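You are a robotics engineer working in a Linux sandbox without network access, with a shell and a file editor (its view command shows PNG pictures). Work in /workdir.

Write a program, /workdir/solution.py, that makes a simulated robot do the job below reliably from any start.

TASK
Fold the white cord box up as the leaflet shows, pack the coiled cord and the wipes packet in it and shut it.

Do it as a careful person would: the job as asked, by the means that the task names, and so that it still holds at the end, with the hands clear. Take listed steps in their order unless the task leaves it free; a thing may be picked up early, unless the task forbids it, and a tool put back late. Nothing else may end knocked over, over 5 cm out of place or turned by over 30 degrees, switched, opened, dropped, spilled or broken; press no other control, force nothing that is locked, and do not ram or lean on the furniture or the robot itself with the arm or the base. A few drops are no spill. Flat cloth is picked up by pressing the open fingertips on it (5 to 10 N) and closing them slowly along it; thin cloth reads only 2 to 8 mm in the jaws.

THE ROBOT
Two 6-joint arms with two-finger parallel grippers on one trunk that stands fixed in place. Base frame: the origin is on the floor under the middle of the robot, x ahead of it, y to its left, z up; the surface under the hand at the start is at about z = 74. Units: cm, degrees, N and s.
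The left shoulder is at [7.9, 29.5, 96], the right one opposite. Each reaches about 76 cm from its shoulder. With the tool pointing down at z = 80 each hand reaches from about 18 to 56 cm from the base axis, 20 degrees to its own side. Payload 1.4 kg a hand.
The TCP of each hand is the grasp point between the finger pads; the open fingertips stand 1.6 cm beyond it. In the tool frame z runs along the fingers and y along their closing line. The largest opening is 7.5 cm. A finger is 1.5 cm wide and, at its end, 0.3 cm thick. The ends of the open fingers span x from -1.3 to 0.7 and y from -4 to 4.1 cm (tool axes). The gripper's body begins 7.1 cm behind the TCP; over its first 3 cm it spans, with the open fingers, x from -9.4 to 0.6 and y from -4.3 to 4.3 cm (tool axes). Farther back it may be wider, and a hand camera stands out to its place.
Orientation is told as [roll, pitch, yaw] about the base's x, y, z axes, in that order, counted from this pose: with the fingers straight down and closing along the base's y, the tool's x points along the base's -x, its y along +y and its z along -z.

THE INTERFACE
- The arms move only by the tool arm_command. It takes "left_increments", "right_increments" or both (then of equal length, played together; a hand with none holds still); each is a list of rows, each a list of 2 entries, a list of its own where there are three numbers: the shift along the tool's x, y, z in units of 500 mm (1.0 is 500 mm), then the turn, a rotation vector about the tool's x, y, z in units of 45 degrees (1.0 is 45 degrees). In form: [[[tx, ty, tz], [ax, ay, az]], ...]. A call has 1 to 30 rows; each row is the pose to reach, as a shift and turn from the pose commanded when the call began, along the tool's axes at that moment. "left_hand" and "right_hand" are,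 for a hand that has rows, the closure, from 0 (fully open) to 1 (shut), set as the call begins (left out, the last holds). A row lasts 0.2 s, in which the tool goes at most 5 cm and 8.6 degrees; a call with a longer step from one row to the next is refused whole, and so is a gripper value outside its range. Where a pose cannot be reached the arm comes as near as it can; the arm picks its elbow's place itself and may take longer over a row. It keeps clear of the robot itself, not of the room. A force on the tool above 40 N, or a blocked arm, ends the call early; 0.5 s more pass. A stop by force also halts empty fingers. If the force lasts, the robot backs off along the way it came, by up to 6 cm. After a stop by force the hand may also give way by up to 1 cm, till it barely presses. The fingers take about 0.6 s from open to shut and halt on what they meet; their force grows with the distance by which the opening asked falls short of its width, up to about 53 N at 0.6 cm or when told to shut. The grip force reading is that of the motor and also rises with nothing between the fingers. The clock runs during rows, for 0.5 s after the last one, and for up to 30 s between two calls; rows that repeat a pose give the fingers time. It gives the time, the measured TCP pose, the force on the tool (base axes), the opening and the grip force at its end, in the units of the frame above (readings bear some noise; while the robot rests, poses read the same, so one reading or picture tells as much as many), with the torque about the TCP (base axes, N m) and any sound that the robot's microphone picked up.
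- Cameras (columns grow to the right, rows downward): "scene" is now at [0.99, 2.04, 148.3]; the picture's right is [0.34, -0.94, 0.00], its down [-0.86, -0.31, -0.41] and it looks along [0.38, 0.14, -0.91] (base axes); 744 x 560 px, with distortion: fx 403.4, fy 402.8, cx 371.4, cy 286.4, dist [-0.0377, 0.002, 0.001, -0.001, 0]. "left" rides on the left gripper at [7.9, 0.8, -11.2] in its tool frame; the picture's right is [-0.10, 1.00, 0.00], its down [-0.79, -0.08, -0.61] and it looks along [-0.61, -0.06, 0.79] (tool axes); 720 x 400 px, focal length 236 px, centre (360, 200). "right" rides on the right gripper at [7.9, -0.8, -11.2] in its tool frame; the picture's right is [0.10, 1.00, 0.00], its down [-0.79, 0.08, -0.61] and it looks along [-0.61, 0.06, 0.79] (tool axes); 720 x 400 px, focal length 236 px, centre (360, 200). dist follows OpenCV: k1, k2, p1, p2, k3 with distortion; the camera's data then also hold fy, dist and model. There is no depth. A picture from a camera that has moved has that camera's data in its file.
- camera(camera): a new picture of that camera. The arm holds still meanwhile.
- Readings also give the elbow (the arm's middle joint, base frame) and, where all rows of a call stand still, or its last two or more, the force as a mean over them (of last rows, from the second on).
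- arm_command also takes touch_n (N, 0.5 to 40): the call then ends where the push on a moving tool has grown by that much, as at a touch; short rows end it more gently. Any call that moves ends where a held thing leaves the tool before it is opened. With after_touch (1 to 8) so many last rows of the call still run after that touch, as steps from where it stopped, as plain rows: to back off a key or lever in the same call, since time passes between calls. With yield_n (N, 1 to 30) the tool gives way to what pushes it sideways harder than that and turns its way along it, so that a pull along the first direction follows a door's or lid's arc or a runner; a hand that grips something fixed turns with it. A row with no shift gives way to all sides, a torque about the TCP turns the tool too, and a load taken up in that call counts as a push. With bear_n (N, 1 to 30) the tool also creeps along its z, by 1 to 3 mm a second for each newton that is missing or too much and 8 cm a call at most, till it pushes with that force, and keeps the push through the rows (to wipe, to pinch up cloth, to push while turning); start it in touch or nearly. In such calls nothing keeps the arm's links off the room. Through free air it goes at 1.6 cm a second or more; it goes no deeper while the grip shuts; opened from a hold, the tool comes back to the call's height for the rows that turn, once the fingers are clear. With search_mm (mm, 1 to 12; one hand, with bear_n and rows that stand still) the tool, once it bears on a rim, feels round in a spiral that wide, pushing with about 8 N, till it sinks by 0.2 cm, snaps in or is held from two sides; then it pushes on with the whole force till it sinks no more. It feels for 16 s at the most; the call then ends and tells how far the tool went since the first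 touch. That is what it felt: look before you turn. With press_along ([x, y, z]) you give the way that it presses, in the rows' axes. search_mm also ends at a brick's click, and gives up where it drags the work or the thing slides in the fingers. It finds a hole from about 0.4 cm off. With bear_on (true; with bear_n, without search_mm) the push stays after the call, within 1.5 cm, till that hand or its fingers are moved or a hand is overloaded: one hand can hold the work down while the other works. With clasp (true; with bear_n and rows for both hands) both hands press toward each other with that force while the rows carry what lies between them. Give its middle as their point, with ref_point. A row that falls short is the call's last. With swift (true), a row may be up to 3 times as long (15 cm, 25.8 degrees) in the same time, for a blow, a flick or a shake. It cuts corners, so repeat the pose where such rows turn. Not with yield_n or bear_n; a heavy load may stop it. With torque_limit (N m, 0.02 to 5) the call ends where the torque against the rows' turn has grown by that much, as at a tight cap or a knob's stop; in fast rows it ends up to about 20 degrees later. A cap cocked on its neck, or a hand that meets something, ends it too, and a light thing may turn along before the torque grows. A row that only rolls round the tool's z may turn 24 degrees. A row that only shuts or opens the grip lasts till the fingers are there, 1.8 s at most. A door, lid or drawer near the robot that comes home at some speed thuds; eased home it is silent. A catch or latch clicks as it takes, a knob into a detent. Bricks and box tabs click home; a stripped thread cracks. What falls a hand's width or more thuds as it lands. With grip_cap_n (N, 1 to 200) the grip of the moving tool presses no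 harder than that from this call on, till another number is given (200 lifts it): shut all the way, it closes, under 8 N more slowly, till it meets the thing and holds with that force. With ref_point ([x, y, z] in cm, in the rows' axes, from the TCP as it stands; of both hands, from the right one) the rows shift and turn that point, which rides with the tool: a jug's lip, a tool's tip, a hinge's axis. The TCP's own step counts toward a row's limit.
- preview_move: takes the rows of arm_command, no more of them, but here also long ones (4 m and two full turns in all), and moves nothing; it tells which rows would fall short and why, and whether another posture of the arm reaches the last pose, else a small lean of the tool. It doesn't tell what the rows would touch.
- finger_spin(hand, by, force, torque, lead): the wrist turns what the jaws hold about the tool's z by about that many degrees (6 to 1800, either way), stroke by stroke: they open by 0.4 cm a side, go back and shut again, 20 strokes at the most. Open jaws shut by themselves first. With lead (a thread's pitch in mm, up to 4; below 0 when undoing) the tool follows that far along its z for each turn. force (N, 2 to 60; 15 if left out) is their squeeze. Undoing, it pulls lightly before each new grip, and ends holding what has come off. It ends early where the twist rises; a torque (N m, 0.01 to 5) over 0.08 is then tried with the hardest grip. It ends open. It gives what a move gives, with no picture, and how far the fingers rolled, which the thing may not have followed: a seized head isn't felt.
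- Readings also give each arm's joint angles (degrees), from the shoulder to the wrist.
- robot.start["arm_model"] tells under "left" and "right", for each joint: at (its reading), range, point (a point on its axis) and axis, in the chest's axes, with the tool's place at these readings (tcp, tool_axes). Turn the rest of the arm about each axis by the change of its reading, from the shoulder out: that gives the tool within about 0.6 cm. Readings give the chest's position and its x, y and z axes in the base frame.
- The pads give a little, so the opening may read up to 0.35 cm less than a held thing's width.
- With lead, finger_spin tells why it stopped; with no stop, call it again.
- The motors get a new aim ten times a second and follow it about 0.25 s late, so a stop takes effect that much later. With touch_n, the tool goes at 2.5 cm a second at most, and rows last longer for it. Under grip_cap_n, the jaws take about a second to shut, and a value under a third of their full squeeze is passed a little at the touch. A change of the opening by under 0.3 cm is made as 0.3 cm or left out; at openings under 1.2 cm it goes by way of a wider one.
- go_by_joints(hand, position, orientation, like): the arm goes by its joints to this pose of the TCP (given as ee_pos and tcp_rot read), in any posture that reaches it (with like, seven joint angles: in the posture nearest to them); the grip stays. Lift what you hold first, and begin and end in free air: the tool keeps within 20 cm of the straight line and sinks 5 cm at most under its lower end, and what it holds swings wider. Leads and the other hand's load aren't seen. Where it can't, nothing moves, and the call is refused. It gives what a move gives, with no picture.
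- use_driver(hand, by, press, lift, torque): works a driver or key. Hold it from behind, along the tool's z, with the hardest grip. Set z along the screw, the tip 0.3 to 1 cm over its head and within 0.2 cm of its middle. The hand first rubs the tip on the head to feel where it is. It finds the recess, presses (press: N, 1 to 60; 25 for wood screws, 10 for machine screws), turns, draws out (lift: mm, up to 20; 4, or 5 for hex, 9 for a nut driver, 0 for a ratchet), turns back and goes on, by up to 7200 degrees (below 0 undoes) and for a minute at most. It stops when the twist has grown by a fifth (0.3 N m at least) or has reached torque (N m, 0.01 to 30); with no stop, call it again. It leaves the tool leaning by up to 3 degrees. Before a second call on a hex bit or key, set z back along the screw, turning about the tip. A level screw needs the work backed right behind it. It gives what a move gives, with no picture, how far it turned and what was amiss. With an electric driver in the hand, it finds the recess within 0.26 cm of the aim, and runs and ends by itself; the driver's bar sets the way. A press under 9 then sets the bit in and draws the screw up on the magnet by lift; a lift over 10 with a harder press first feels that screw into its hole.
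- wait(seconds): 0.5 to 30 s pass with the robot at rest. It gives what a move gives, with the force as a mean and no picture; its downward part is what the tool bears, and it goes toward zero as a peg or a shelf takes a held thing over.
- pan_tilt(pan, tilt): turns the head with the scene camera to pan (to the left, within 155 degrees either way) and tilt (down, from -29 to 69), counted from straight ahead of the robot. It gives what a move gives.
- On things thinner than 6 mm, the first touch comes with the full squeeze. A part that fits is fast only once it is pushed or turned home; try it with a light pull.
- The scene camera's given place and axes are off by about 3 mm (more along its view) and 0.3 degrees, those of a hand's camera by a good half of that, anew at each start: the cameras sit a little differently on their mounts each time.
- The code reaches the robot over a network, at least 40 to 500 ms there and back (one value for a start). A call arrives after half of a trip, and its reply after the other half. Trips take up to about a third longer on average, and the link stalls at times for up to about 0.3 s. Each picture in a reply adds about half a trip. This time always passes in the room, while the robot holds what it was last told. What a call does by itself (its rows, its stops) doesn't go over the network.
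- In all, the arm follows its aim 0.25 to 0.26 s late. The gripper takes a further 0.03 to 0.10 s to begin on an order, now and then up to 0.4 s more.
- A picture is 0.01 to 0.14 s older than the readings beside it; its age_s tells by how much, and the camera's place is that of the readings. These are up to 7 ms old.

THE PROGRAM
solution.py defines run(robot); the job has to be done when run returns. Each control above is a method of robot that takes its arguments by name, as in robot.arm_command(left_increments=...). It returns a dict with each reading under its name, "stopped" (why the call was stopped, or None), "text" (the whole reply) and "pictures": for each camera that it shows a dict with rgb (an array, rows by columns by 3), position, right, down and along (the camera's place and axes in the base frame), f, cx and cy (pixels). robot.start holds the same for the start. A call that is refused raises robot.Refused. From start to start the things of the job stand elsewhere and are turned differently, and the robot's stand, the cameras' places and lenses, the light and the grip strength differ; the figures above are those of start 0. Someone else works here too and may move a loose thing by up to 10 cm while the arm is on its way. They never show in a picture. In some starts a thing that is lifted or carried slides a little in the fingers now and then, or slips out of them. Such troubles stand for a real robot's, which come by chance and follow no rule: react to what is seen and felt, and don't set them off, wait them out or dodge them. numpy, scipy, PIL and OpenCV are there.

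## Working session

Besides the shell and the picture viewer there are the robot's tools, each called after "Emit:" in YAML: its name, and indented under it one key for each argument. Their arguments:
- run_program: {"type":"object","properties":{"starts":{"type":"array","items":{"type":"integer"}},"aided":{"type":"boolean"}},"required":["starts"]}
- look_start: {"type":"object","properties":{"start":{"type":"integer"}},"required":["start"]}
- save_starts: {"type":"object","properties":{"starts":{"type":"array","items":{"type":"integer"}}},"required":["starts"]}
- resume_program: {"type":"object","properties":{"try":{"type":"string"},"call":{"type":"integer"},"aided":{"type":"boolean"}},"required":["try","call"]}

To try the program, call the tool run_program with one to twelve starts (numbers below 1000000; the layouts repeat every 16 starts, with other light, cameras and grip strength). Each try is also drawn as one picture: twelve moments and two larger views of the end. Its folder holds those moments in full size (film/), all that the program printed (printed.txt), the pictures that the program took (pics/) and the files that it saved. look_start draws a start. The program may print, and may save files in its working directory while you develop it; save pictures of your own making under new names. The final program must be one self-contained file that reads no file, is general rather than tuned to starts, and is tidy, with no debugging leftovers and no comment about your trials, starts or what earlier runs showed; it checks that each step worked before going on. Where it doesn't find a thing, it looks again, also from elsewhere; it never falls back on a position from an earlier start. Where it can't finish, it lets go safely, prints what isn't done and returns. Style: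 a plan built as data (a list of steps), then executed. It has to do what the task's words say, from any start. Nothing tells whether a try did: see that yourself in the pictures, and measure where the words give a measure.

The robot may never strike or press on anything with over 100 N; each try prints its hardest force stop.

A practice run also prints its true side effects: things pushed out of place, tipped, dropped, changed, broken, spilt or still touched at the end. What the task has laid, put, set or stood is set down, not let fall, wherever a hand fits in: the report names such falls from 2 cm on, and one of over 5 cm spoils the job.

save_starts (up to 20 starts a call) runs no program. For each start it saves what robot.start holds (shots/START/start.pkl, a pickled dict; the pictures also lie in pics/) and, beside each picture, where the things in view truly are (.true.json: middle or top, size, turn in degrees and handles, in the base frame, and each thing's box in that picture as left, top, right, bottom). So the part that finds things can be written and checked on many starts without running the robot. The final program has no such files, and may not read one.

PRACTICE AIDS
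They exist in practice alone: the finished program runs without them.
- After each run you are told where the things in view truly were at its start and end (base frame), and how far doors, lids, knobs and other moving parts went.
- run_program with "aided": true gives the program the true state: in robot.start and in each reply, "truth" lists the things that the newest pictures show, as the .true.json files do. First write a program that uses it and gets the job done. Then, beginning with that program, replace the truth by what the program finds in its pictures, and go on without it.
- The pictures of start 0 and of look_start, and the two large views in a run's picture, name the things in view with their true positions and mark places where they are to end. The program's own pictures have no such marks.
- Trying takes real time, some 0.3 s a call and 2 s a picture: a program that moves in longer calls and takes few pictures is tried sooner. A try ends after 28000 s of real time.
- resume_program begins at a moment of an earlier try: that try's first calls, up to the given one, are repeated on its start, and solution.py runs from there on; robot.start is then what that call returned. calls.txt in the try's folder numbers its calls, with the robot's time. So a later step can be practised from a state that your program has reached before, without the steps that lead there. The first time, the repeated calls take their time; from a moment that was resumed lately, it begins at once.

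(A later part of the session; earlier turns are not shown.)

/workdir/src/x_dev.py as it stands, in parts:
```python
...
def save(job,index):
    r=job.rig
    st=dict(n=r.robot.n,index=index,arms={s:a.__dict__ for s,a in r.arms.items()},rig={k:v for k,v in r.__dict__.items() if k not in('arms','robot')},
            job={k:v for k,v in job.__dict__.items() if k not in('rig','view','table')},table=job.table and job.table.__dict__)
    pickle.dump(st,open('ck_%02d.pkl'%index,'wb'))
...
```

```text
truly, at the start (base frame, cm): white cord box middle [32.8, 7.2, 74.1], turned -84.0 degrees; coiled cord middle [30.1, 31.1, 74.8], turned 142.0 degrees; white cord box inside top [33.0, 7.2, 74.3], turned -84.0 degrees; wipes packet middle [37.2, -19.1, 74.8], turned -38.0 degrees; white cord box left back ear middle [40.2, 18.8, 74.1], turned to 0.0 degrees (shut 90.0, open 0.0); white cord box left side middle [31.7, 17.9, 74.1], turned to -0.0 degrees (shut 90.0, open 0.0); white cord box right front ear middle [25.2, -4.5, 74.1], turned to -0.0 degrees (shut 90.0, open 0.0); white cord box right side middle [34.0, -3.5, 74.1], turned to -0.0 degrees (shut 90.0, open 0.0); white cord box left lid wing middle [48.7, 18.6, 74.1], turned to 0.0 degrees (shut 90.0, open 0.0); white cord box front wall middle [24.3, 6.3, 74.1], turned to -0.0 degrees (shut 90.0, open 0.0); white cord box wall top middle [21.6, 6.0, 74.1], turned to -0.0 degrees (shut 90.0, open 0.0); white cord box left front ear middle [22.9, 16.9, 74.1], turned to -0.0 degrees (shut 90.0, open 0.0); white cord box inner wall middle [19.0, 5.7, 74.1], turned to 0.0 degrees (shut 90.0, open 0.0); white cord box back wall middle [41.4, 8.1, 74.1], turned to -0.0 degrees (shut 90.0, open 0.0); white cord box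 right back ear middle [42.5, -2.6, 74.1], turned to 0.0 degrees (shut 90.0, open 0.0); white cord box lid middle [49.5, 9.0, 74.1], turned to -0.0 degrees (shut 90.0, open 0.0)
truly, at the end (base frame, cm): coiled cord middle [37.2, 4.4, 75.1], turned -13.0 degrees; white cord box inside top [34.5, 4.1, 74.3], turned 0.0 degrees; orange patch cord middle [29.3, -31.0, 74.2]; blue patch cord middle [28.9, -40.4, 74.2]; blue plug middle [42.5, -38.0, 74.5], turned -90.0 degrees; orange plug middle [42.9, -33.4, 74.5], turned -90.0 degrees; orange plug middle [42.9, -28.6, 74.5], turned -90.0 degrees; blue plug middle [42.5, -42.8, 74.5], turned -90.0 degrees; teal plug middle [42.9, -47.4, 74.5], turned -90.0 degrees; light source middle [56.8, -41.0, 78.6], turned -90.0 degrees; white cord box back wall middle [34.5, 10.3, 76.5], turned to 87.4 degrees (shut 90.0, open 0.0); white cord box lid middle [34.5, 4.6, 78.7], turned to 94.3 degrees (shut 90.0, open 0.0); white cord box left lid wing middle [26.5, 4.4, 76.9], turned to 88.5 degrees (shut 90.0, open 0.0); green plug middle [42.5, -61.6, 74.5], turned -90.0 degrees; white cord box left side middle [26.0, 3.9, 76.5], turned to 89.5 degrees (shut 90.0, open 0.0); white cord box wall top middle [34.5, -2.1, 78.9], turned to 84.1 degrees (shut 90.0, open 0.0)
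truly, parts that move: white cord box left back ear turns from 90 (shut) to 0 (open) degrees: 0 at the start, -7.8 to 163.5 on the way, 89.3 at the end; white cord box left side turns from 90 (shut) to 0 (open) degrees: -0 at the start, -0.2 to 138.3 on the way, 89.5 at the end; white cord box right front ear turns from 90 (shut) to 0 (open) degrees: -0 at the start, -10.3 to 158.2 on the way, 89.6 at the end; white cord box right side turns from 90 (shut) to 0 (open) degrees: -0 at the start, -0 to 139.5 on the way, 89.5 at the end; white cord box left lid wing turns from 90 (shut) to 0 (open) degrees: 0 at the start, 0 to 149.1 on the way, 88.5 at the end; white cord box front wall turns from 90 (shut) to 0 (open) degrees: -0 at the start, -0 to 92.9 on the way, 89.4 at the end; white cord box wall top turns from 90 (shut) to 0 (open) degrees: -0 at the start, -0 to 97.7 on the way, 84.1 at the end; white cord box left front ear turns from 90 (shut) to 0 (open) degrees: -0 at the start, -7.9 to 162.1 on the way, 89.6 at the end
Could not pack the cord: the hand does not hold the cord.
The box is folded, packed and shut.

start 500000: the program ran to its end; ended at 1340 s after 836 calls; force stops 0; side effects: none; picture: runs/096_start500000/film.png
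truly, at the start (base frame, cm): white cord box middle [41.3, 10.5, 74.1], turned -25.0 degrees; coiled cord middle [23.4, 23.4, 74.8], turned -84.0 degrees; white cord box inside top [41.4, 10.6, 74.3], turned -25.0 degrees; wipes packet middle [29.8, -12.3, 74.8], turned -50.0 degrees; white cord box inner wall middle [35.4, -2.2, 74.1], turned to 0.0 degrees (shut 90.0, open 0.0); white cord box wall top middle [36.5, 0.2, 74.1], turned to -0.0 degrees (shut 90.0, open 0.0); white cord box front wall middle [37.7, 2.7, 74.1], turned to -0.0 degrees (shut 90.0, open 0.0); white cord box left back ear middle [35.2, 22.8, 74.1], turned to 0.0 degrees (shut 90.0, open 0.0); white cord box right front ear middle [47.3, -2.1, 74.1], turned to -0.0 degrees (shut 90.0, open 0.0); white cord box left front ear middle [27.8, 7.0, 74.1], turned to -0.0 degrees (shut 90.0, open 0.0); white cord box left side middle [31.5, 15.0, 74.1], turned to -0.0 degrees (shut 90.0, open 0.0); white cord box left lid wing middle [39.7, 30.0, 74.1], turned to 0.0 degrees (shut 90.0, open 0.0); white cord box back wall middle [44.9, 18.3, 74.1], turned to -0.0 degrees (shut 90.0, open 0.0); white cord box lid middle [48.3, 25.7, 74.1], turned to -0.0 degrees (shut 90.0, open 0.0); white cord box right side middle [51.1, 6.0, 74.1], turned to -0.0 degrees (shut 90.0, open 0.0); white cord box lid flap middle [51.6, 32.6, 74.1], turned to 0.0 degrees (shut 90.0, open 0.0)
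truly, at the end (base frame, cm): coiled cord middle [36.1, 3.7, 75.1], turned 163.0 degrees; white cord box inside top [33.5, 3.5, 74.3], turned 0.0 degrees; orange patch cord middle [29.3, -41.0, 74.2]; orange plug middle [42.9, -38.6, 74.5], turned -90.0 degrees; orange plug middle [42.9, -43.4, 74.5], turned -90.0 degrees; blue patch cord middle [28.9, -50.4, 74.2]; blue plug middle [42.5, -48.0, 74.5], turned -90.0 degrees; blue plug middle [42.5, -52.8, 74.5], turned -90.0 degrees; white cord box back wall middle [33.5, 9.7, 76.5], turned to 87.4 degrees (shut 90.0, open 0.0); teal plug middle [42.9, -57.4, 74.5], turned -90.0 degrees; light source middle [56.8, -51.0, 78.6], turned -90.0 degrees; white cord box lid middle [33.5, 4.0, 78.6], turned to 94.6 degrees (shut 90.0, open 0.0); white cord box left lid wing middle [25.5, 3.8, 76.9], turned to 88.7 degrees (shut 90.0, open 0.0); white cord box left side middle [25.1, 3.3, 76.5], turned to 89.6 degrees (shut 90.0, open 0.0); white cord box wall top middle [33.5, -2.7, 78.9], turned to 82.5 degrees (shut 90.0, open 0.0); white cord box front wall middle [33.5, -3.0, 76.5], turned to 89.4 degrees (shut 90.0, open 0.0)
truly, parts that move: white cord box inner wall turns from 90 (shut) to 0 (open) degrees: 0 at the start, 0 to 106.1 on the way, 96.6 at the end; white cord box wall top turns from 90 (shut) to 0 (open) degrees: -0 at the start, -0 to 97.5 on the way, 82.5 at the end; white cord box front wall turns from 90 (shut) to 0 (open) degrees: -0 at the start, -0 to 94.1 on the way, 89.4 at the end; white cord box left back ear turns from 90 (shut) to 0 (open) degrees: 0 at the start, -5.1 to 164.1 on the way, 89.3 at the end; white cord box right front ear turns from 90 (shut) to 0 (open) degrees: -0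 at the start, -8.2 to 155.1 on the way, 89.6 at the end; white cord box left front ear turns from 90 (shut) to 0 (open) degrees: -0 at the start, -5.1 to 163.5 on the way, 89.6 at the end; white cord box left side turns from 90 (shut) to 0 (open) degrees: -0 at the start, -0.2 to 137 on the way, 89.6 at the end; white cord box left lid wing turns from 90 (shut) to 0 (open) degrees: 0 at the start, 0 to 150.3 on the way, 88.7 at the end
The box is folded, packed and shut.

start 500006: the program ran to its end; ended at 1204 s after 846 calls; force stops 0; side effects: none; picture: runs/096_start500006/film.png
truly, at the start (base frame, cm): white cord box middle [44.5, -0.5, 74.1], turned -84.0 degrees; coiled cord middle [49.1, 23.3, 74.8], turned -87.0 degrees; white cord box inside top [44.7, -0.5, 74.3], turned -84.0 degrees; wipes packet middle [49.2, -22.5, 74.8], turned 90.0 degrees; white cord box left front ear middle [34.6, 9.2, 74.1], turned to -0.0 degrees (shut 90.0, open 0.0); white cord box left side middle [43.4, 10.2, 74.1], turned to 0.0 degrees (shut 90.0, open 0.0); blue patch cord middle [43.9, -55.4, 74.2]; orange patch cord middle [44.3, -46.0, 74.2]; white cord box left back ear middle [51.9, 11.1, 74.1], turned to 0.0 degrees (shut 90.0, open 0.0); white cord box front wall middle [35.9, -1.5, 74.1], turned to -0.0 degrees (shut 90.0, open 0.0); white cord box wall top middle [33.3, -1.8, 74.1], turned to -0.0 degrees (shut 90.0, open 0.0); white cord box inner wall middle [30.6, -2.1, 74.1], turned to -0.0 degrees (shut 90.0, open 0.0); white cord box back wall middle [53.1, 0.4, 74.1], turned to -0.0 degrees (shut 90.0, open 0.0); white cord box left lid wing middle [60.4, 10.9, 74.1], turned to 0.0 degrees (shut 90.0, open 0.0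); blue plug middle [57.5, -53.0, 74.5], turned -90.0 degrees; blue plug middle [57.5, -57.8, 74.5], turned -90.0 degrees
truly, at the end (base frame, cm): coiled cord middle [40.5, 4.9, 75.1], turned 157.0 degrees; white cord box inside top [37.9, 5.5, 74.3], turned -5.0 degrees; orange patch cord middle [44.3, -46.0, 74.2]; white cord box back wall middle [38.5, 11.6, 76.5], turned to 87.5 degrees (shut 90.0, open 0.0); blue patch cord middle [43.9, -55.4, 74.2]; white cord box left lid wing middle [30.0, 6.5, 76.9], turned to 88.8 degrees (shut 90.0, open 0.0); white cord box lid middle [38.0, 6.0, 78.6], turned to 95.0 degrees (shut 90.0, open 0.0); white cord box left side middle [29.5, 6.0, 76.5], turned to 89.7 degrees (shut 90.0, open 0.0); orange plug middle [57.9, -43.6, 74.5], turned -90.0 degrees; orange plug middle [57.9, -48.4, 74.5], turned -90.0 degrees; white cord box wall top middle [37.4, -0.6, 78.9], turned to 82.4 degrees (shut 90.0, open 0.0); white cord box right side middle [46.3, 4.6, 76.5], turned to 89.7 degrees (shut 90.0, open 0.0); blue plug middle [57.5, -53.0, 74.5], turned -90.0 degrees; white cord box front wall middle [37.3, -1.0, 76.5], turned to 89.4 degrees (shut 90.0, open 0.0); white cord box lid flap middle [37.4, 0.2, 76.4], turned to 84.6 degrees (shut 90.0, open 0.0); blue plug middle [57.5, -57.8, 74.5], turned -90.0 degrees
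truly, parts that move: white cord box left front ear turns from 90 (shut) to 0 (open) degrees: -0 at the start, -6.5 to 162 on the way, 89.6 at the end; white cord box left side turns from 90 (shut) to 0 (open) degrees: 0 at the start, -0.2 to 137.6 on the way, 89.7 at the end; white cord box left back ear turns from 90 (shut) to 0 (open) degrees: 0 at the start, -6.5 to 164.1 on the way, 89.4 at the end; white cord box front wall turns from 90 (shut) to 0 (open) degrees: -0 at the start, -0.1 to 93.7 on the way, 89.4 at the end; white cord box wall top turns from 90 (shut) to 0 (open) degrees: -0 at the start, -0 to 97.8 on the way, 82.4 at the end; white cord box inner wall turns from 90 (shut) to 0 (open) degrees: -0 at the start, -0 to 109.5 on the way, 96.7 at the end; white cord box back wall turns from 90 (shut) to 0 (open) degrees: -0 at the start, -12.8 to 90.6 on the way, 87.5 at the end; white cord box left lid wing turns from 90 (shut) to 0 (open) degrees: 0 at the start, 0 to 152 on the way, 88.8 at the end
The box is folded, packed and shut.
```

```bash
cd /workdir && cp final.py final_v3.py && ls runs/096_start500002/pics | grep png | tr '\n' ' '; echo; cat src/g_fold.py
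```

```text
000_left.png 000_right.png 000_scene.png 004_scene.png 005_scene.png 007_left.png 008_scene.png 011_left.png 015_left.png 018_left.png 022_left.png 026_left.png 029_left.png 033_scene.png 041_scene.png 044_right.png 048_right.png 051_right.png 055_right.png 058_right.png 062_right.png 065_scene.png 073_scene.png 077_left.png 097_scene.png 102_right.png 119_scene.png 121_scene.png 132_scene.png 133_scene.png 136_left.png 139_left.png 143_left.png 146_left.png 150_scene.png 151_scene.png 152_scene.png 155_right.png 158_right.png 162_right.png 165_right.png 169_scene.png 170_scene.png 172_scene.png 175_scene.png 196_scene.png 207_scene.png 208_scene.png 210_scene.png 213_scene.png 239_scene.png 251_scene.png 252_scene.png 254_scene.png 257_scene.png 286_scene.png 287_scene.png 289_scene.png 292_scene.png 325_scene.png 326_scene.png 328_scene.png 339_scene.png 341_scene.png 344_scene.png 370_scene.png 371_scene.png 373_scene.png 376_scene.png 404_scene.png 405_scene.png 408_scene.png 423_scene.png 545_scene.png 547_scene.png 558_scene.png 561_scene.png 575_scene.png 588_scene.png 592_scene.png 594_scene.png 597_scene.png 609_scene.png 612_scene.png 625_scene.png 638_scene.png 642_scene.png 645_scene.png 658_scene.png 671_scene.png 675_scene.png 678_scene.png 691_scene.png 704_scene.png 


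# ---------------------------------------------------------------- folding

SIDE_UPRIGHT = 86                           # degrees, of a side while it is pinched
CREASING = 12                               # seconds for which a fold is held, so that it takes a set
ROLLED = {"left side": 89, "right side": 89, "front wall": 89, "wall top": 82, "inner wall": 97}
ROLL = ("front wall", "wall top", "inner wall")
LID = ("back wall", "lid", "lid flap")
FLOOR_HOLD = (-1.5, 0.2, lean(-32), 20)     # of the left hand, between the back ears and the wall that is rolled
TUCKED, SHUT = 171, 177                     # degrees that the back wall and the lid make together


class Folder(Hands):
    """The leaflet's steps. Card springs back, so each fold is taken well past its final angle."""

    def fold_side(self, side):
        name, other = side + " side", OTHER[side]
        self.guesses = [{name: 0}, {name: 40}, {name: 80}]
        if self.angles.get(name, 0) < 25:
            self.hold(other, *((4.0, 7.9, lean(), 13, 3) if other + " side" in self.angles else (4.5, 12.8, lean(-10), 14)))
            self.pry_side(side)
            self.hold_at_once(other, 0, 2, lean(-20), 20)
        else:
            self.hold(other, 0, 2, lean(-20), 20)
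            self.go(side, ((0, 16, 8), lean(-30)), ((0, 15, 1.2), lean(-55)), grips={side: 0})

        def at(angle, force):
            v, w = polar(3.3, angle) + polar(0.45, angle - 90)
            return (0, 8.42 + v, max(0.15 + w, 0.3)), lean(-55 + angle / 15), (0, *polar(force, angle + 90))
        self.go(side, *[at(angle, 5) for angle in steps(15, 145, 10)], step=0.6)
        self.rig.wait(CREASING)
        self.go(side, *[at(angle, 0) for angle in steps(135, 55, 10)], step=0.8)
        self.confirm(name, 66, 96)

    def pry_side(self, side):
        """Lift the side's cut edge by friction, and turn a fingertip in under it; farther along it if the robot's stand is near."""
        beside = apply(self.box, (0, 19 * SIGN[side], 0))
        u, v, push, slant = 4.0 + np.clip(32.8 - beside[0], 0, 1.2), 13.1, (0, -8, 0), turn((0, 0, 1), -20)

        def corner(tip, rotation, push=NO_PUSH):
            return tip, rotation, push, FAR_CORNER
        self.go(side, corner((u, v + 1.5, 7), slant @ DOWN), corner((u, v + 1, 2), slant @ DOWN), grips={side: 0})
        self.rig.settle(side)
        self.go(side, corner((u, v + 0.6, 0), slant @ DOWN, (0, 0, -2)), corner((u, v, 0), slant @ DOWN, (0, -8, -2)),
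                corner((u, v, 2), slant @ DOWN, push), step=0.4)
        self.go(side, *[corner((u, v, 2), rotation, push) for rotation in (
            slant @ lean(0, -30), slant @ lean(-36, -30), lean(-36, -30), lean(-50, -30))], swing=3)
        self.go(side, corner((u - 2, v - 0.5, 1.8), lean(-56, -25), (0, -6, 0)),
                corner((u - 5, v - 1.5, 1.3), lean(-60, -10), (0, -4, 0)),
                ((0, v - 2.3, 1.0), lean(-60), (0, -3, 0)), ((1, v - 2.3, 1.0), lean(-60)), step=0.4, swing=3)

    def fold_ear(self, wall, end):
        name, ahead, outward = "%s %s ear" % (wall, end), 1 if end == "back" else -1, SIGN[wall]
        side, flipped = wall if end == "back" else "right", name == "right front ear"

        def at(angle, hand_angle=0):
            """The tool pose that pinches the ear from above. Flipped, the fingers' sloping edges face its hinge."""
            hand_angle = max(angle, hand_angle)
            axes, panel = (self.box @ panel_poses({wall + " side": SIDE_UPRIGHT, name: a})[name] for a in (hand_angle, angle))
            radial, upward = ahead * axes[:3, 0], outward * axes[:3, 1]
            tilt = 5 if flipped else np.interp(hand_angle, (100, 160), (0, 15))
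            rotation = np.c_[-radial, np.cross(upward, radial), -upward] @ turn((0, 1, 0), tilt) @ turn((0, 0, 1), 180 * flipped)
            return finger_pose(apply(panel, (ahead * 10.1, outward * (10.7 if flipped else 10.1), CARD / 2)), rotation)
        now = self.measure(name) if name in self.angles else 0
        self.hold(OTHER[side], *((16, 6.5, lean(-25), 16) if end == "back" else (0, 15, lean(-20), 12)))
        first = self.first_reachable(side, now + np.arange(0, 60, 3), lambda a: (up(6) @ at(now, a), at(now, a), at(a)))
        self.follow(side, [self.within_reach(side, up(6) @ at(60)), up(6) @ at(now, first)], grips={side: 5}, step=4, swing=8)
        self.follow(side, [at(now, first)])
        self.rig.settle(side)
        with self.rig.pressing(side):
            self.follow(side, [at(first)], grips={side: 0}, step=0.4, rest=3, grip_cap_n=200)
        self.rig.grip(side, 0)
        self.angles[name] = now
        self.check_pinch(side, name)
        self.follow(side, [at(angle) for angle in steps(first, 120, 8)])
        last = self.first_reachable(side, range(165, 120, -3), lambda a: [at(a)])
        self.follow(side, [at(angle) for angle in steps(120, last, 8)], rest=10)
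        self.check_pinch(side, name)
        self.follow(side, [at(angle) for angle in steps(last, 93 if end == "back" else 84, 8)])
        self.rig.grip(side, 2.5)
        self.angles[name] = 91
        self.confirm(name, 78, 102)

    def side_grip(self, u, flipped=False):
        """The tool's pose, in the box frame, that pinches the standing right side."""
        panel = panel_poses({"right side": SIDE_UPRIGHT})["right side"]
        along, upward = panel[:3, 0], -panel[:3, 1]
        rotation = np.c_[-along, np.cross(upward, along), -upward] @ turn((0, 0, 1), 180 * flipped) @ turn((0, 1, 0), -15)
        return finger_pose(apply(panel, (u, -10.4, CARD / 2)), rotation)

    def front_grip(self, height=2.0):
        """The same for the rolled front wall."""
        return finger_pose((-5.95, 0, height), lean(0, 0, -90))

    def reach_under_front(self):
        """Tip the tray by its far side, so that a fingertip can slip under the flat front wall."""
        self.go("right", ((2, 19, 8), lean(-30)), ((2, 19, 2.5), lean(-52)), grips={"right": 0})
        grip = self.side_grip(2.0, flipped=True)
        self.take_wall("left", grip, 3.5, 200)
        tilts = [self.box @ hinge_pose(np.array([0, 8.42, 0]), (1, 0, 0), -angle) @ grip for angle in steps(0, 16, 4)]
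        self.follow("left", [self.within_reach("left", tilt) for tilt in tilts])
        self.go("right", ((2, 17, 1.0), lean(-52)), ((2, 14, 1.0), lean(-52)), step=1.0)
        self.follow("left", [self.within_reach("left", tilt) for tilt in tilts[:0:-1]])
        self.rig.grip("left", 3)

    def press_wall(self, limit, *states):
        for state in states:
            self.rig.press_to("right", *self.rolling(*state), limit=limit, within=0.3)

    def rolling(self, *angles):
        """The pose with the leading fingertip on the inner wall, and an opening at which the other clears the front wall."""
        u, _, w = apply(panel_poses(dict(zip(ROLL, angles)))["inner wall"], (-15.1, 0, -0.1))
        opening = 6.75 + u if angles[2] > 20 else 5.8
        return self.spot("right", (0, -u, w - 0.3 * min(1, angles[2] / 12)), lean(-3), NO_PUSH, (0, -opening / 2 - 0.1, 0)).pose, opening

    def raise_front_wall(self):
        side = "right"

        def rising(angle):
            y, w = polar(8.6, angle) + polar(0.4, angle - 90)
            return (0, 6.27 + y, 0.15 + w), lean(np.interp(angle, (15, 60, 85), (-50, -32, -5))), (0, *polar(2, angle + 90))
        self.reach_under_front()
        self.hold_at_once("left", *FLOOR_HOLD)
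        expect(self.measure("front wall") > 3, "the fingertip is not under the front wall")
        self.go(side, *[rising(angle) for angle in steps(15, 83, 8)], step=0.8)
        self.rig.move({side: [Spot(self.rolling(82, 5, 5)[0], self.rig.arms[side].push)]}, {side: 5.8}, step=0.8)
        self.press_wall(10, (92, 15, 10), (93, 30, 12))

    def roll_over_ears(self):
        side = "right"
        self.press_wall(10, (94, 44, 12), (94, 58, 12))
        # The wall pushes the ears in and wedges between them. Drawing it out frees them, and creases its top.
        for _ in range(3):
            self.press_wall(10, (86, 72, 12), (76, 84, 12), (66, 94, 12), (56, 104, 12))
            self.rig.wait(CREASING)
            self.follow(side, [self.rolling(*state)[0] for state in ((58, 85, 8), (62, 58, 3), (72, 56, 3), (80, 56, 3))], step=0.6)
            self.press_wall(18, (83, 66, 8), (83, 80, 12), (84, 92, 14))
            if self.press_inner_wall_down():
                return
        raise Failure("the inner wall does not go down")

    def press_inner_wall_down(self):
        self.press_wall(18, (86, 92, 26), (87, 92, 40), (88, 92, 54), (88, 92, 66))
        self.rig.wait(2)
        self.curled = self.rig.tip_error("right")[2] < 0.8
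        return self.curled

    def right_curled_wall(self):
        """The wall has sprung back with its inner part curled: stand it up with the trailing fingertip."""
        def trailing(y, w, roll, opening):
            return self.spot("right", (0, y, w), lean(roll), NO_PUSH, (0, opening / 2, 0)).pose, opening
        self.follow("right", [trailing(11.5, 10, -20, 7.5)[0], trailing(10.8, 2.4, -20, 7.5)[0]], grips={"right": 7.5})
        for state in ((8.6, 3, -28, 7.5), (6.2, 3.7, -36, 7.5), (6.3, 3.7, -36, 6.6), (6.3, 3.7, -36, 5.7), (6.3, 3.7, -36, 4.9),
                      (6.5, 3.7, -20, 4.3), (6.8, 3.5, -3, 4.1)):
            self.rig.press_to("right", *trailing(*state), limit=12, within=0.3)
        expect(self.press_inner_wall_down(), "the inner wall does not go down")

    def roll_front_wall(self):
        """Ends with the right hand's fingers astride the rolled wall."""
        side = "right"
        if self.curled:
            self.hold("left", *FLOOR_HOLD)
            self.right_curled_wall()
        else:
            if self.angles.get("front wall", 0) < 25:
                self.raise_front_wall()
            else:
                self.hold("left", *FLOOR_HOLD)
                self.go(side, ((0, 17, 12), lean(-3)), ((0, 17, 7.3), lean(-3)), grips={side: 5.8})
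            self.roll_over_ears()
        self.ease(side)
        self.rig.move({"left": [Spot(self.rig.target["left"], (0, 0, -9))]})
        self.follow("left", [self.within_reach("left", self.rig.target["left"] @ back(8))])
        self.aside("left")
        for opening in (2.1, 1.4):
            self.rig.press_to(side, self.spot(side, (0, 6.45 - opening / 2, 1.7), lean()).pose, opening, limit=6, within=0.3)

    def click_tabs(self):
        """Stroke down the rolled wall in a light pinch, which draws its tabs over their slots and into them."""
        side, high, low = "right", self.box @ self.front_grip(2.0), self.box @ self.front_grip(1.1)
        for _ in range(8):
            self.follow(side, [high])
            if self.rig.grip(side, 0, grip_cap_n=10) > 1:
                self.rig.grip(side, 0, grip_cap_n=200)
            with self.rig.pressing(side):
                self.rig.move({side: [Spot(high, (0, 0, -8)), Spot(low, (0, 0, -18))]}, {side: 0}, step=0.3, rest=2, grip_cap_n=10)
            self.ease(side)
            self.rig.grip(side, 2, grip_cap_n=200)
            if self.rig.clicks >= 2:
                break
        self.rig.grip(side, 4)
        expect(self.rig.clicks >= 2, "the tabs have not clicked")

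    def close_front(self):
        self.guesses = [dict(zip(ROLL, angles)) for angles in ((0, 0, 0), (10, 5, 4), (50, 0, 0), (56, 30, 2), (56, 58, 2 + 33 * self.curled))] + [ROLLED]
        if self.rig.clicks < 2:
            if self.angles.get("front wall", 0) < 83:
                self.roll_front_wall()
            else:
                self.take_wall("right", self.front_grip(), 4, 10)
            self.click_tabs()
        self.locked = {**ROLLED, "left front ear": 90, "right front ear": 90}
        self.angles.update(self.locked)
        self.aside()

    def push_ear_in(self, wall):
        """A back ear that stands out over the back wall's crease would jam the wall."""
        side, x, rotation = "left", -4 * SIGN[wall], lean(-20, 0, 40)
        self.hold("right", -1.5, -0.8, lean(-28), 20)
        self.go(side, ((x, 9, 8), rotation), ((x, 9, 2), rotation), grips={side: 0})
        self.go(side, ((x, 3.3, 2), rotation), step=0.6, rest=5)
        self.go(side, ((x, 8, 2), rotation), step=0.6)
        self.angles[wall + " back ear"] = 88
        self.aside()
        self.locate()

    def raise_lid(self):
        side, grip = "left", self.front_grip()
        self.guesses = [{"back wall": angle, "lid": 0} for angle in (0, 20, 32, 44)] + [{"back wall": 5, "lid": 4}]
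        for wall in HANDS * 2:
            if self.angles[wall + " back ear"] < 83 and self.angles.get("back wall", 0) < 10:
                self.push_ear_in(wall)
        self.go(side, ((0, 30, 8), lean(-30)), ((0, 29, 2.5), lean(-50)), grips={side: 0})
        if self.angles.get("back wall", 0) < 10:
            self.take_wall("right", grip, 4, 20)
            tilts = [self.box @ hinge_pose(np.array([-6.4, 0, 0]), (0, 1, 0), -angle) @ grip for angle in steps(0, 10, 3)]
            self.follow("right", tilts)
            self.go(side, ((0, 27, 1.0), lean(-50)), ((0, 24, 1.0), lean(-50)), step=1.0)
            self.follow("right", tilts[:0:-1])
            self.rig.grip("right", 3.5, grip_cap_n=200)
        self.hold_at_once("right", -1.5, -1, lean(-20), 20)

        def rising(angle, force):
            y, w = polar(17.6, angle) + polar(0.4, angle - 90)
            return (0, 6.23 + y, 0.15 + w), lean(np.interp(angle, (10, 60, 95), (-50, -45, -35))), (0, *polar(force, angle + 90))
        self.go(side, *[rising(angle, 1.5) for angle in steps(8, 97, 5)], step=1.2)
        self.rig.wait(CREASING)
        self.go(side, *[rising(angle, 0) for angle in steps(92, 38, 5)], step=1.2)
        self.go(side, ((0, 26, 12), lean(-45)))
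        self.confirm("back wall", 33, 60)
        self.locked.update({"left back ear": 90, "right back ear": 90})

    def fold_wing(self, wall):
        side, name, outward = "left", wall + " lid wing", SIGN[wall]
        now = self.measure(name) if name in self.angles else 0
        self.hold("right", -1.5, -0.8, lean(-28), 20)
        rest, lid = self.angles["back wall"], self.angles.get("lid", 0)

        def at(angle, back_wall=65, hand_angle=0):
            """The tool pose that pinches the wing from the lid's free edge."""
            hand_angle = max(angle, hand_angle)
            axes, panel = (self.box @ panel_poses({"back wall": back_wall, "lid": lid, name: a})[name] for a in (hand_angle, angle))
            radial, upward = outward * axes[:3, 1], axes[:3, 0]
            rotation = np.c_[-radial, np.cross(upward, radial), -upward] @ turn((0, 1, 0), np.interp(hand_angle, (100, 160), (0, 12)))
            return finger_pose(apply(panel, (18.6, outward * 10.4, CARD / 2)), rotation)
        first = self.first_reachable(side, now + np.arange(0, 60, 3),
                                     lambda a: (at(now, rest, a) @ back(7), at(now, rest, a), at(a, rest)))
        self.follow(side, [at(now, rest, 70) @ back(9), at(now, rest, first) @ back(7)], grips={side: 6.5})
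        for distance in (4, 2, 0):
            self.follow(side, [at(now, rest, first) @ back(distance)], step=1)
            self.rig.settle(side, within=0.3)
        self.follow(side, [at(first, rest)], grips={side: 0}, step=0.4, rest=3, grip_cap_n=200)
        self.rig.grip(side, 0)
        self.angles[name] = now
        self.check_pinch(side, name)
        self.follow(side, [at(angle, np.interp(angle, (first, max(first, 90)), (rest, 65))) for angle in steps(first, 120, 8)])
        last = self.first_reachable(side, range(156, 120, -3), lambda a: [at(a)])
        self.follow(side, [at(angle) for angle in steps(120, last, 8)])
        self.rig.wait(CREASING)
        self.check_pinch(side, name)
        self.follow(side, [at(angle, np.interp(angle, (90, last), (rest, 65))) for angle in steps(last, 90, 8)])
        self.rig.grip(side, 3)
        self.withdraw(side, 8)
        self.angles[name] = 88
        self.confirm(name, 82, 104)

    def fold_flap(self):
        """The flap is creased only lightly: its spring against the front wall is what keeps the lid shut."""
        side, name = "left", "lid flap"
        self.hold("right", -1.5, -0.8, lean(-28), 20)
        rest, now = self.angles["back wall"], self.measure(name) if name in self.angles else 0

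        def at(angle, back_wall, lid=0):
            panel = self.box @ panel_poses({"back wall": back_wall, "lid": lid, name: angle})[name]
            upward, across = panel[:3, 0], panel[:3, 1]
            return finger_pose(apply(panel, (23.9, 0, CARD / 2)), np.c_[across, np.cross(across, upward), -upward])
        lid = self.angles.get("lid", 0)
        first = self.first_reachable(side, now + np.arange(0, 30, 2), lambda a: (at(a, rest, lid) @ back(5), at(a, rest, lid)))
        self.follow(side, [self.within_reach(side, at(max(30, first), rest, lid) @ back(8)), at(first, rest, lid) @ back(5), at(first, rest, lid)],
                    grips={side: 6})
        self.rig.settle(side)
        self.rig.grip(side, 0, grip_cap_n=200)
        self.angles[name] = now
        self.check_pinch(side, name)
        self.angles[name] = 30
        lowered = self.first_reachable(side, range(26, 8, -2), lambda back_wall: [at(102, back_wall + 2)])
        self.follow(side, [at(40, 40), at(80, 32), at(102, lowered)], step=1, swing=4, rest=5)
        self.check_pinch(side, name)
        self.follow(side, [at(80, 32), at(58, rest)], step=1, swing=4)
        self.rig.grip(side, 3)
        self.withdraw(side, 5)
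        self.angles[name] = 55
        self.confirm("back wall", 30, 60)

    def tuck_flap(self):
        """Bring the lid down between the open fingers, which bend the flap in behind the front wall."""
        side, low, pitch = "left", lean(-64), -5
        self.approach({"right": [self.grip_at("right", (-3.5, 7, 9), low)]}, 0)
        self.go("right", ((-3.5, 5.85, 6), low))
        self.rig.settle("right", within=0.15)
        self.go("right", ((-3.5, 5.85, 5.1), low), ((-3.5, 5.85, 5.1), low, (0, 0, -8)), step=0.4)
        self.rig.holder = "right"
        rest = np.array([self.angles.get(name, 0) for name in LID])

        def at(angles, on_flap=3.1, on_lid=2.9, gap=-0.35):
            """The pose and the opening that put a fingertip this far from the flap's crease on either side of it."""
            poses = panel_poses(dict(zip(LID, np.maximum(angles, rest))))
            leading = apply(poses["lid flap"], (22.5 + on_flap, 0, -gap))
            across = apply(poses["lid"], (22.5 - on_lid, 0, 0)) - leading
            roll, opening = max(-50, np.degrees(np.arctan2(across[2], across[0]))), np.linalg.norm(across)
            return self.spot(side, (0, leading[0], leading[2]), lean(roll, pitch), NO_PUSH, (0, -opening / 2, 0)).pose, opening

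        def lowering(angle, roll, opening):
            """The trailing fingertip on the lid, and the leading one over the front wall."""
            u, _, w = apply(panel_poses({"back wall": 87, "lid": angle})["lid"], (17.3, 0, 0))
            return self.spot(side, (0, u, w), lean(roll, pitch), NO_PUSH, (0, opening / 2, 0)).pose, opening
        self.follow(side, [at(rest, 1.6, gap=gap)[0] for gap in (2.2, 1)], grips={side: 4.2})
        self.rig.settle(side, within=0.3)
        self.follow(side, [at((angle, 0, 0), 1.6)[0] for angle in steps(rest[0], 76, 8)], step=0.8)
        for state in (((88, 7, 58), 1.6), ((90, 16, 62), 1.7), ((90, 18, 70),), ((90, 20, 86),), ((90, 26, 100),), ((90, 36, 104),),
                      ((90, 48, 106), 3.1, 3.2), ((89, 56, 110), 3.1, 3.5), ((88, 64, 112), 3.1, 4.1),
                      ((87, 70, 112), 3.1, 4.7), ((87, 76, 110), 3.1, 5.4), ((87, 80, 104), 2.1, 5.6)):
            self.rig.press_to(side, *at(*state), limit=10, within=0.25)
        for state in ((84, 2, 6.2), (89, -5, 6.6)):
            self.rig.press_to(side, *lowering(*state), limit=12, within=0.25)
        self.withdraw("right", 8)
        self.aside("right")
        self.aside()
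        self.locate()
        expect(self.angles["back wall"] + self.angles["lid"] > TUCKED, "the flap has not gone in")

    def shut_lid(self):
        side = "left"
        self.guesses = [dict(zip(LID, angles)) for angles in ((88, 93, 86), (87, 87, 90), (85, 76, 90), *product((45, 55), (0, 20, 45), (60,)))]
        if self.angles["back wall"] + self.angles.get("lid", 0) < TUCKED:
            self.tuck_flap()
        self.go(side, ((0, -2.5, 9), lean(-10)), grips={side: 0})
        self.rig.settle(side)
        for height in (6.5, 5.6, 4.8):
            self.rig.press_to(side, self.spot(side, (0, -2.8, height), lean(-10)).pose, 0, limit=12, within=0.15)
        self.rig.wait(CREASING)
        self.aside()
        self.rig.wait(3)
        self.locate()
        expect(self.angles["back wall"] + self.angles["lid"] > SHUT, "the lid stands open")
```

View /workdir/runs/096_start500002/film.png

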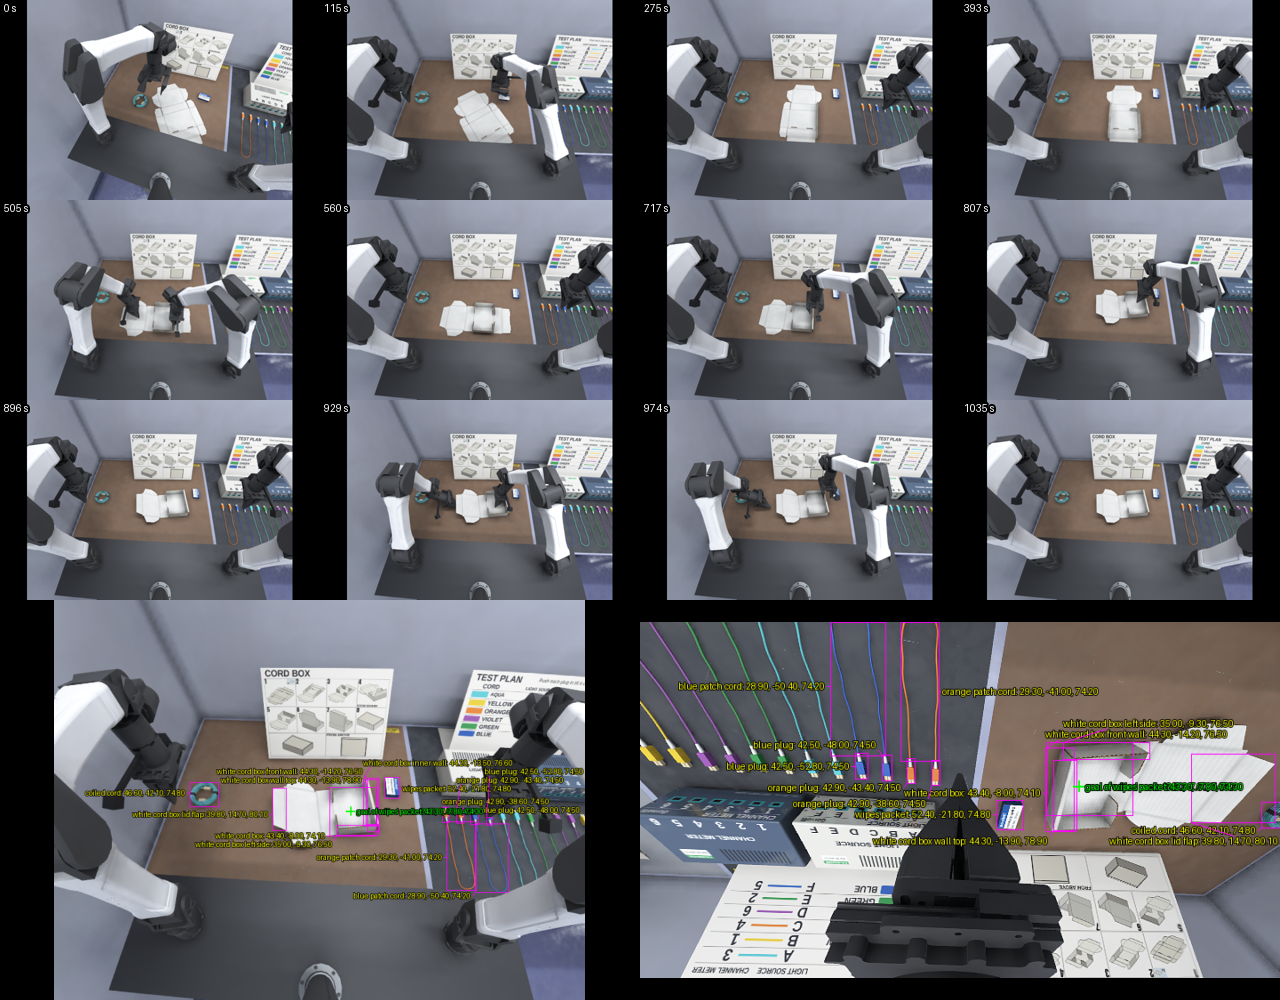

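```bash
cd /workdir && cat > /tmp/zoom.py <<'E'
import sys
from PIL import Image,ImageDraw
d=sys.argv[1]; box=tuple(int(v) for v in sys.argv[2].split(',')); sc=int(sys.argv[3]); cols=int(sys.argv[4]); names=sys.argv[5:]
ims=[]
for n in names:
    im=Image.open(f'{d}/pics/{n}_scene.png').convert('RGB').crop(box); im=im.resize((im.width*sc,im.height*sc),Image.LANCZOS); ImageDraw.Draw(im).text((3,3),n,fill=(255,255,0)); ims.append(im)
w,h=ims[0].size
out=Image.new('RGB',(w*cols,h*((len(ims)+cols-1)//cols)))
for k,i in enumerate(ims): out.paste(i,(k%cols*w,k//cols*h))
out.save('/workdir/v/a.png')
E
python3 /tmp/zoom.py runs/096_start500002 270,230,480,350 3 2 558 561 588 592 597 609 638 704; cat src/i_plan.py; cat src/f_job.py
```

```text
# ---------------------------------------------------------------- the plan

ATTEMPTS = 4
PLAN = [
    # what is done, where the box has to stand for it, how, and with what
    ("find the blank, the cord and the wipes", None, Job.survey),
    ("gauge the left hand", None, Job.gauge_hand, "left"),
    ("gauge the right hand", None, Job.gauge_hand, "right"),
    ("gauge the left hand in steep poses", "flat", Job.sight_hand, "left", STEEP_SIGHTS),
    ("gauge the right hand in steep poses", "flat", Job.sight_hand, "right", STEEP_SIGHTS),
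    ("fold up the right side", "flat", Job.fold_side, "right"),
    ("fold up the left side", "flat", Job.fold_side, "left"),
    ("fold in the right back ear", "flat", Job.fold_ear, "right", "back"),
    ("fold in the left back ear", "flat", Job.fold_ear, "left", "back"),
    ("fold in the left front ear", "sideways", Job.fold_ear, "left", "front"),
    ("fold in the right front ear", "sideways", Job.fold_ear, "right", "front"),
    ("roll the front wall over the ears till its tabs click", "sideways", Job.close_front),
    ("raise the back wall and the lid", "farther out", Job.raise_lid),
    ("fold the lid's right wing", "farther out", Job.fold_wing, "right"),
    ("fold the lid's left wing", "farther out", Job.fold_wing, "left"),
    ("fold the lid's flap", "packing", Job.fold_flap),
    ("pack the cord", "packing", Job.pack, "cord"),
    ("pack the wipes", "packing", Job.pack, "wipes"),
    ("leave room for the lid's wings", "packing", Job.tidy_cord),
    ("shut the lid", "packing", Job.shut_lid),
]


def goes_through(job, words, action, *arguments):
    try:
        action(job, *arguments)
        return True
    except (Failure, job.rig.robot.Refused) as failure:
        print("Could not %s: %s." % (words, failure))
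        return False


def attempt(job, words, place, action, *arguments):
    """Try a step once. Tells if it worked; if not, the hands have let go and stand aside."""
    if (place is None or goes_through(job, words, Job.arrange, place)) and goes_through(job, words, action, *arguments):
        job.guesses, job.rig.berth = [], BERTH
        return True
    any(goes_through(job, "let go", Job.let_go) for _ in range(ATTEMPTS))
    for side in HANDS:
        goes_through(job, "take the %s hand aside" % side, Job.go_home, side)
    return False


def execute(job, plan):
    for index, step in enumerate(plan):
        if not any(attempt(job, *step) for _ in range(ATTEMPTS)):
            print("Not done: %s." % "; ".join(words for words, *_ in plan[index:]))
            return
    print("The box is folded, packed and shut.")


def run(robot):
    execute(Job(robot), PLAN)


# ---------------------------------------------------------------- moving about the box
# Spots are written for the left hand, in a frame at the box whose first axis points away from the robot;
# for the right hand they are mirrored.

OTHER = {"left": "right", "right": "left"}
ASIDE = {side: pose((30, 35 * SIGN[side], 100), DOWN) for side in HANDS}
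HEAD_TURNS = ((3, 60), (20, 65), (-14, 65))
FAR_CORNER = (-0.6, -0.17, 0)               # of the shut fingertips, in tool axes
NO_PUSH = (0, 0, 0)
ELBOW_BENT = 40                             # degrees; a straighter arm is hard to steer


def lean(roll=0, pitch=0, yaw=0):
    """Fingers down, then yawed, pitched (below 0: pointing ahead) and rolled (below 0: pointing inward)."""
    return turn((1, 0, 0), roll) @ turn((0, 1, 0), pitch) @ turn((0, 0, 1), yaw) @ DOWN


def mirror(side):
    return np.diag([1.0, SIGN[side], 1.0, 1.0])


def back(distance):
    """In tool axes, a step back along the fingers."""
    return pose((0, 0, -distance))


def tip_height(tool):
    return apply(tool, (0, 0, TIP))[2] - TABLE_Z


def polar(radius, degrees):
    return radius * np.array([np.cos(np.radians(degrees)), np.sin(np.radians(degrees))])


def steps(first, last, spacing):
    return np.linspace(first, last, int(np.ceil(abs(last - first) / spacing)) + 1)


def expect(condition, otherwise):
    if not condition:
        raise Failure(otherwise)


class Hands:
    """Keeps track of the box, and moves the hands about it."""

    def __init__(self, robot):
        self.rig = Rig(robot)
        self.box = None
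        self.angles = {}                    # of the folds made so far
        self.guesses = []                   # other angles that the step in hand may have left
        self.locked = {}                    # the angles that can no longer change
        self.curled = False                 # whether the inner wall has been bent, which pictures hardly show
        self.view = None

    def locate(self):
        """Find the box near where it was, else anywhere, else with the head turned."""
        for head in HEAD_TURNS:
            self.view = view = self.rig.scene_view(head)
            shapes = [{**self.angles, **guess, **self.locked} for guess in [{}] + self.guesses]
            if self.box is None:
                found = search_box(view, {}, (38, 5), range(-180, 180, 6))
            else:
                yaws = heading(self.box) + np.arange(-90, 91, 6)
                found = (best_of(track_box(view, self.box, shape, self.locked) for shape in shapes)
                         or best_of(search_box(view, shape, self.box[:2, 3], yaws, self.locked) for shape in shapes))
            if found:
                _, self.box, self.angles = found
                return
        raise Failure("the box is not to be seen")

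    def measure(self, name):
        """The angle of a fold in the last picture."""
        self.angles[name] = scan_fold(self.view, self.box, self.angles, name)
        return self.angles[name]

    def confirm(self, name, low, high):
        """With the hands aside, see that a fold rests between two angles."""
        self.aside()
        self.locate()
        angle = self.angles.get(name, 0)
        expect(low <= angle <= high or low <= self.measure(name) <= high, "the %s rests at %.0f degrees" % (name, angle))

    @property
    def frame(self):
        return self.box @ flat_pose(0, 0, -90 if "left back ear" in self.angles and heading(self.box) > 45 else 0)

    def spot(self, side, tip, rotation, push=NO_PUSH, offset=(0, 0, 0)):
        frame = self.frame @ mirror(side)
        return Spot(frame @ finger_pose(tip, rotation, offset) @ mirror(side), frame[:3, :3] @ push)

    def grip_at(self, side, tip, rotation):
        """The same, as a tool pose in the box frame."""
        return inverse(self.box) @ self.spot(side, tip, rotation).pose

    def go(self, side, *way, **options):
        """way: (tip, rotation[, push[, offset]]) for each spot."""
        self.rig.move({side: [self.spot(side, *spot) for spot in way]}, **options)

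    def follow(self, side, tools, **options):
        self.rig.move({side: [Spot(tool) for tool in tools]}, **options)

    def reachable(self, side, *tools):
        arm = self.rig.arms[side]
        return all(miss < 0.1 and q[2] > ELBOW_BENT and arm.clearance(q) > self.rig.berth
                   for q, miss in (arm.joints_for(tool, arm.aim) for tool in tools))

    def leant(self, side, tool, most):
        """The pose, leant about the fingertips toward the shoulder or away from the stand till it is in reach; or None."""
        tip = apply(tool, (0, 0, TIP))
        axes = np.cross(tip - self.rig.arms[side].points[0], (0, 0, 1)), (0, 1, 0)
        tools = (hinge_pose(tip, axis, angle) @ tool for angle in np.arange(0, most + 1, 2) for axis in axes)
        return next((tool for tool in tools if self.reachable(side, tool)), None)

    def within_reach(self, side, tool):
        leant = self.leant(side, tool, 40)
        expect(leant is not None, "the %s arm cannot reach %s" % (side, np.round(tool[:3, 3])))
        return leant

    def first_reachable(self, side, angles, tools):
        """The first of these angles for which the hand can reach all of tools(angle)."""
        angle = next((angle for angle in angles if self.reachable(side, *tools(angle))), None)
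        expect(angle is not None, "the %s arm cannot follow the fold" % side)
        return angle

    def ease(self, side):
        if self.rig.arms[side].push.any():
            self.follow(side, [self.rig.target[side]])

    def retreat(self, side, tools):
        """Stop pushing, and go by these poses as far as the arm reaches."""
        self.ease(side)
        tools = list(takewhile(lambda tool: tool is not None, (self.leant(side, tool, 40) for tool in tools)))
        if tools:
            self.follow(side, tools, step=2)

    def rise(self, side, height=8):
        """Go straight up till the fingertips are this high over the table."""
        tool = self.rig.target[side]
        self.retreat(side, [up(lift) @ tool for lift in steps(0, max(0, height - tip_height(tool)), 2)[1:]])

    def withdraw(self, side, distance):
        """Draw the fingers back along themselves."""
        self.retreat(side, [self.rig.target[side] @ back(length) for length in steps(0, distance, 2)[1:]])

    def free_height(self, side):
        """At which the fingertips pass over all that lies between the box and the hand's place aside."""
        return 19 if side == "left" and self.angles.get("back wall", 0) > 15 else 8

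    def come_over(self, side, tool, **options):
        """Come from aside till the hand is some way above this pose."""
        heights = max(self.free_height(side), tip_height(tool) + 7), tip_height(tool) + 7
        tools = [self.within_reach(side, up(height - tip_height(tool)) @ tool) for height in heights]
        self.follow(side, tools, step=3, swing=8, **options)

    def aside(self, *sides):
        """Take these hands, or both, out of the way and out of the picture."""
        sides = [side for side in sides or HANDS if not np.allclose(self.rig.target[side], ASIDE[side])]
        for side in sides:
            self.rise(side, self.free_height(side))
        if sides:
            self.rig.move({side: [Spot(ASIDE[side])] for side in sides}, step=4, swing=8)

    def approach(self, ways, opening):
        """Go by poses in the box frame, one list a hand, and see that the box has not been moved meanwhile."""
        self.rig.move({side: [Spot(self.within_reach(side, self.box @ tool)) for tool in way] for side, way in ways.items()},
                      {side: opening for side in ways}, step=4, swing=8)
        before = self.box
        self.locate()
        expect(close_to(before, self.box, 1.5, 5), "the box has been moved")

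    def hold(self, side, u, v, rotation, force, inward=0):
        """Press the card to the table with the shut fingertips, and see where the box is then."""
        self.approach({side: [up(7.7) @ self.grip_at(side, (u, v, 0.3), rotation)]}, 0)
        self.hold_at_once(side, u, v, rotation, force, inward)

    def hold_at_once(self, side, u, v, rotation, force, inward=0):
        """The same without a look beforehand, for a box that lies aslant on the other hand's fingertips."""
        self.bear_down(side, self.spot(side, (u, v, 0.3), rotation, (0, -inward, -force)))
        self.locate()

    def bear_down(self, side, spot):
        tool = self.within_reach(side, spot.pose)
        self.rise(side)
        self.follow(side, [self.within_reach(side, up(height) @ tool) for height in (7.7, 1.7)], grips={side: 0})
        self.rig.move({side: [Spot(up(-0.1) @ tool), Spot(tool, spot.push * (0, 0, 1)), Spot(tool, spot.push)]}, step=0.5)
        self.rig.holder = side

    def take_wall(self, side, grip, opening, force):
        """Come down on a standing wall and pinch it. grip: the tool's pose in the box frame."""
        self.approach({side: [up(6) @ grip]}, opening)
        self.follow(side, [self.box @ grip])
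        self.rig.settle(side)
        self.rig.grip(side, 0, grip_cap_n=force)
        self.check_pinch(side, "wall")

    def check_pinch(self, side, name):
        expect(0.08 < self.rig.arms[side].width < 1.5, "the %s is not between the fingers" % name)
```

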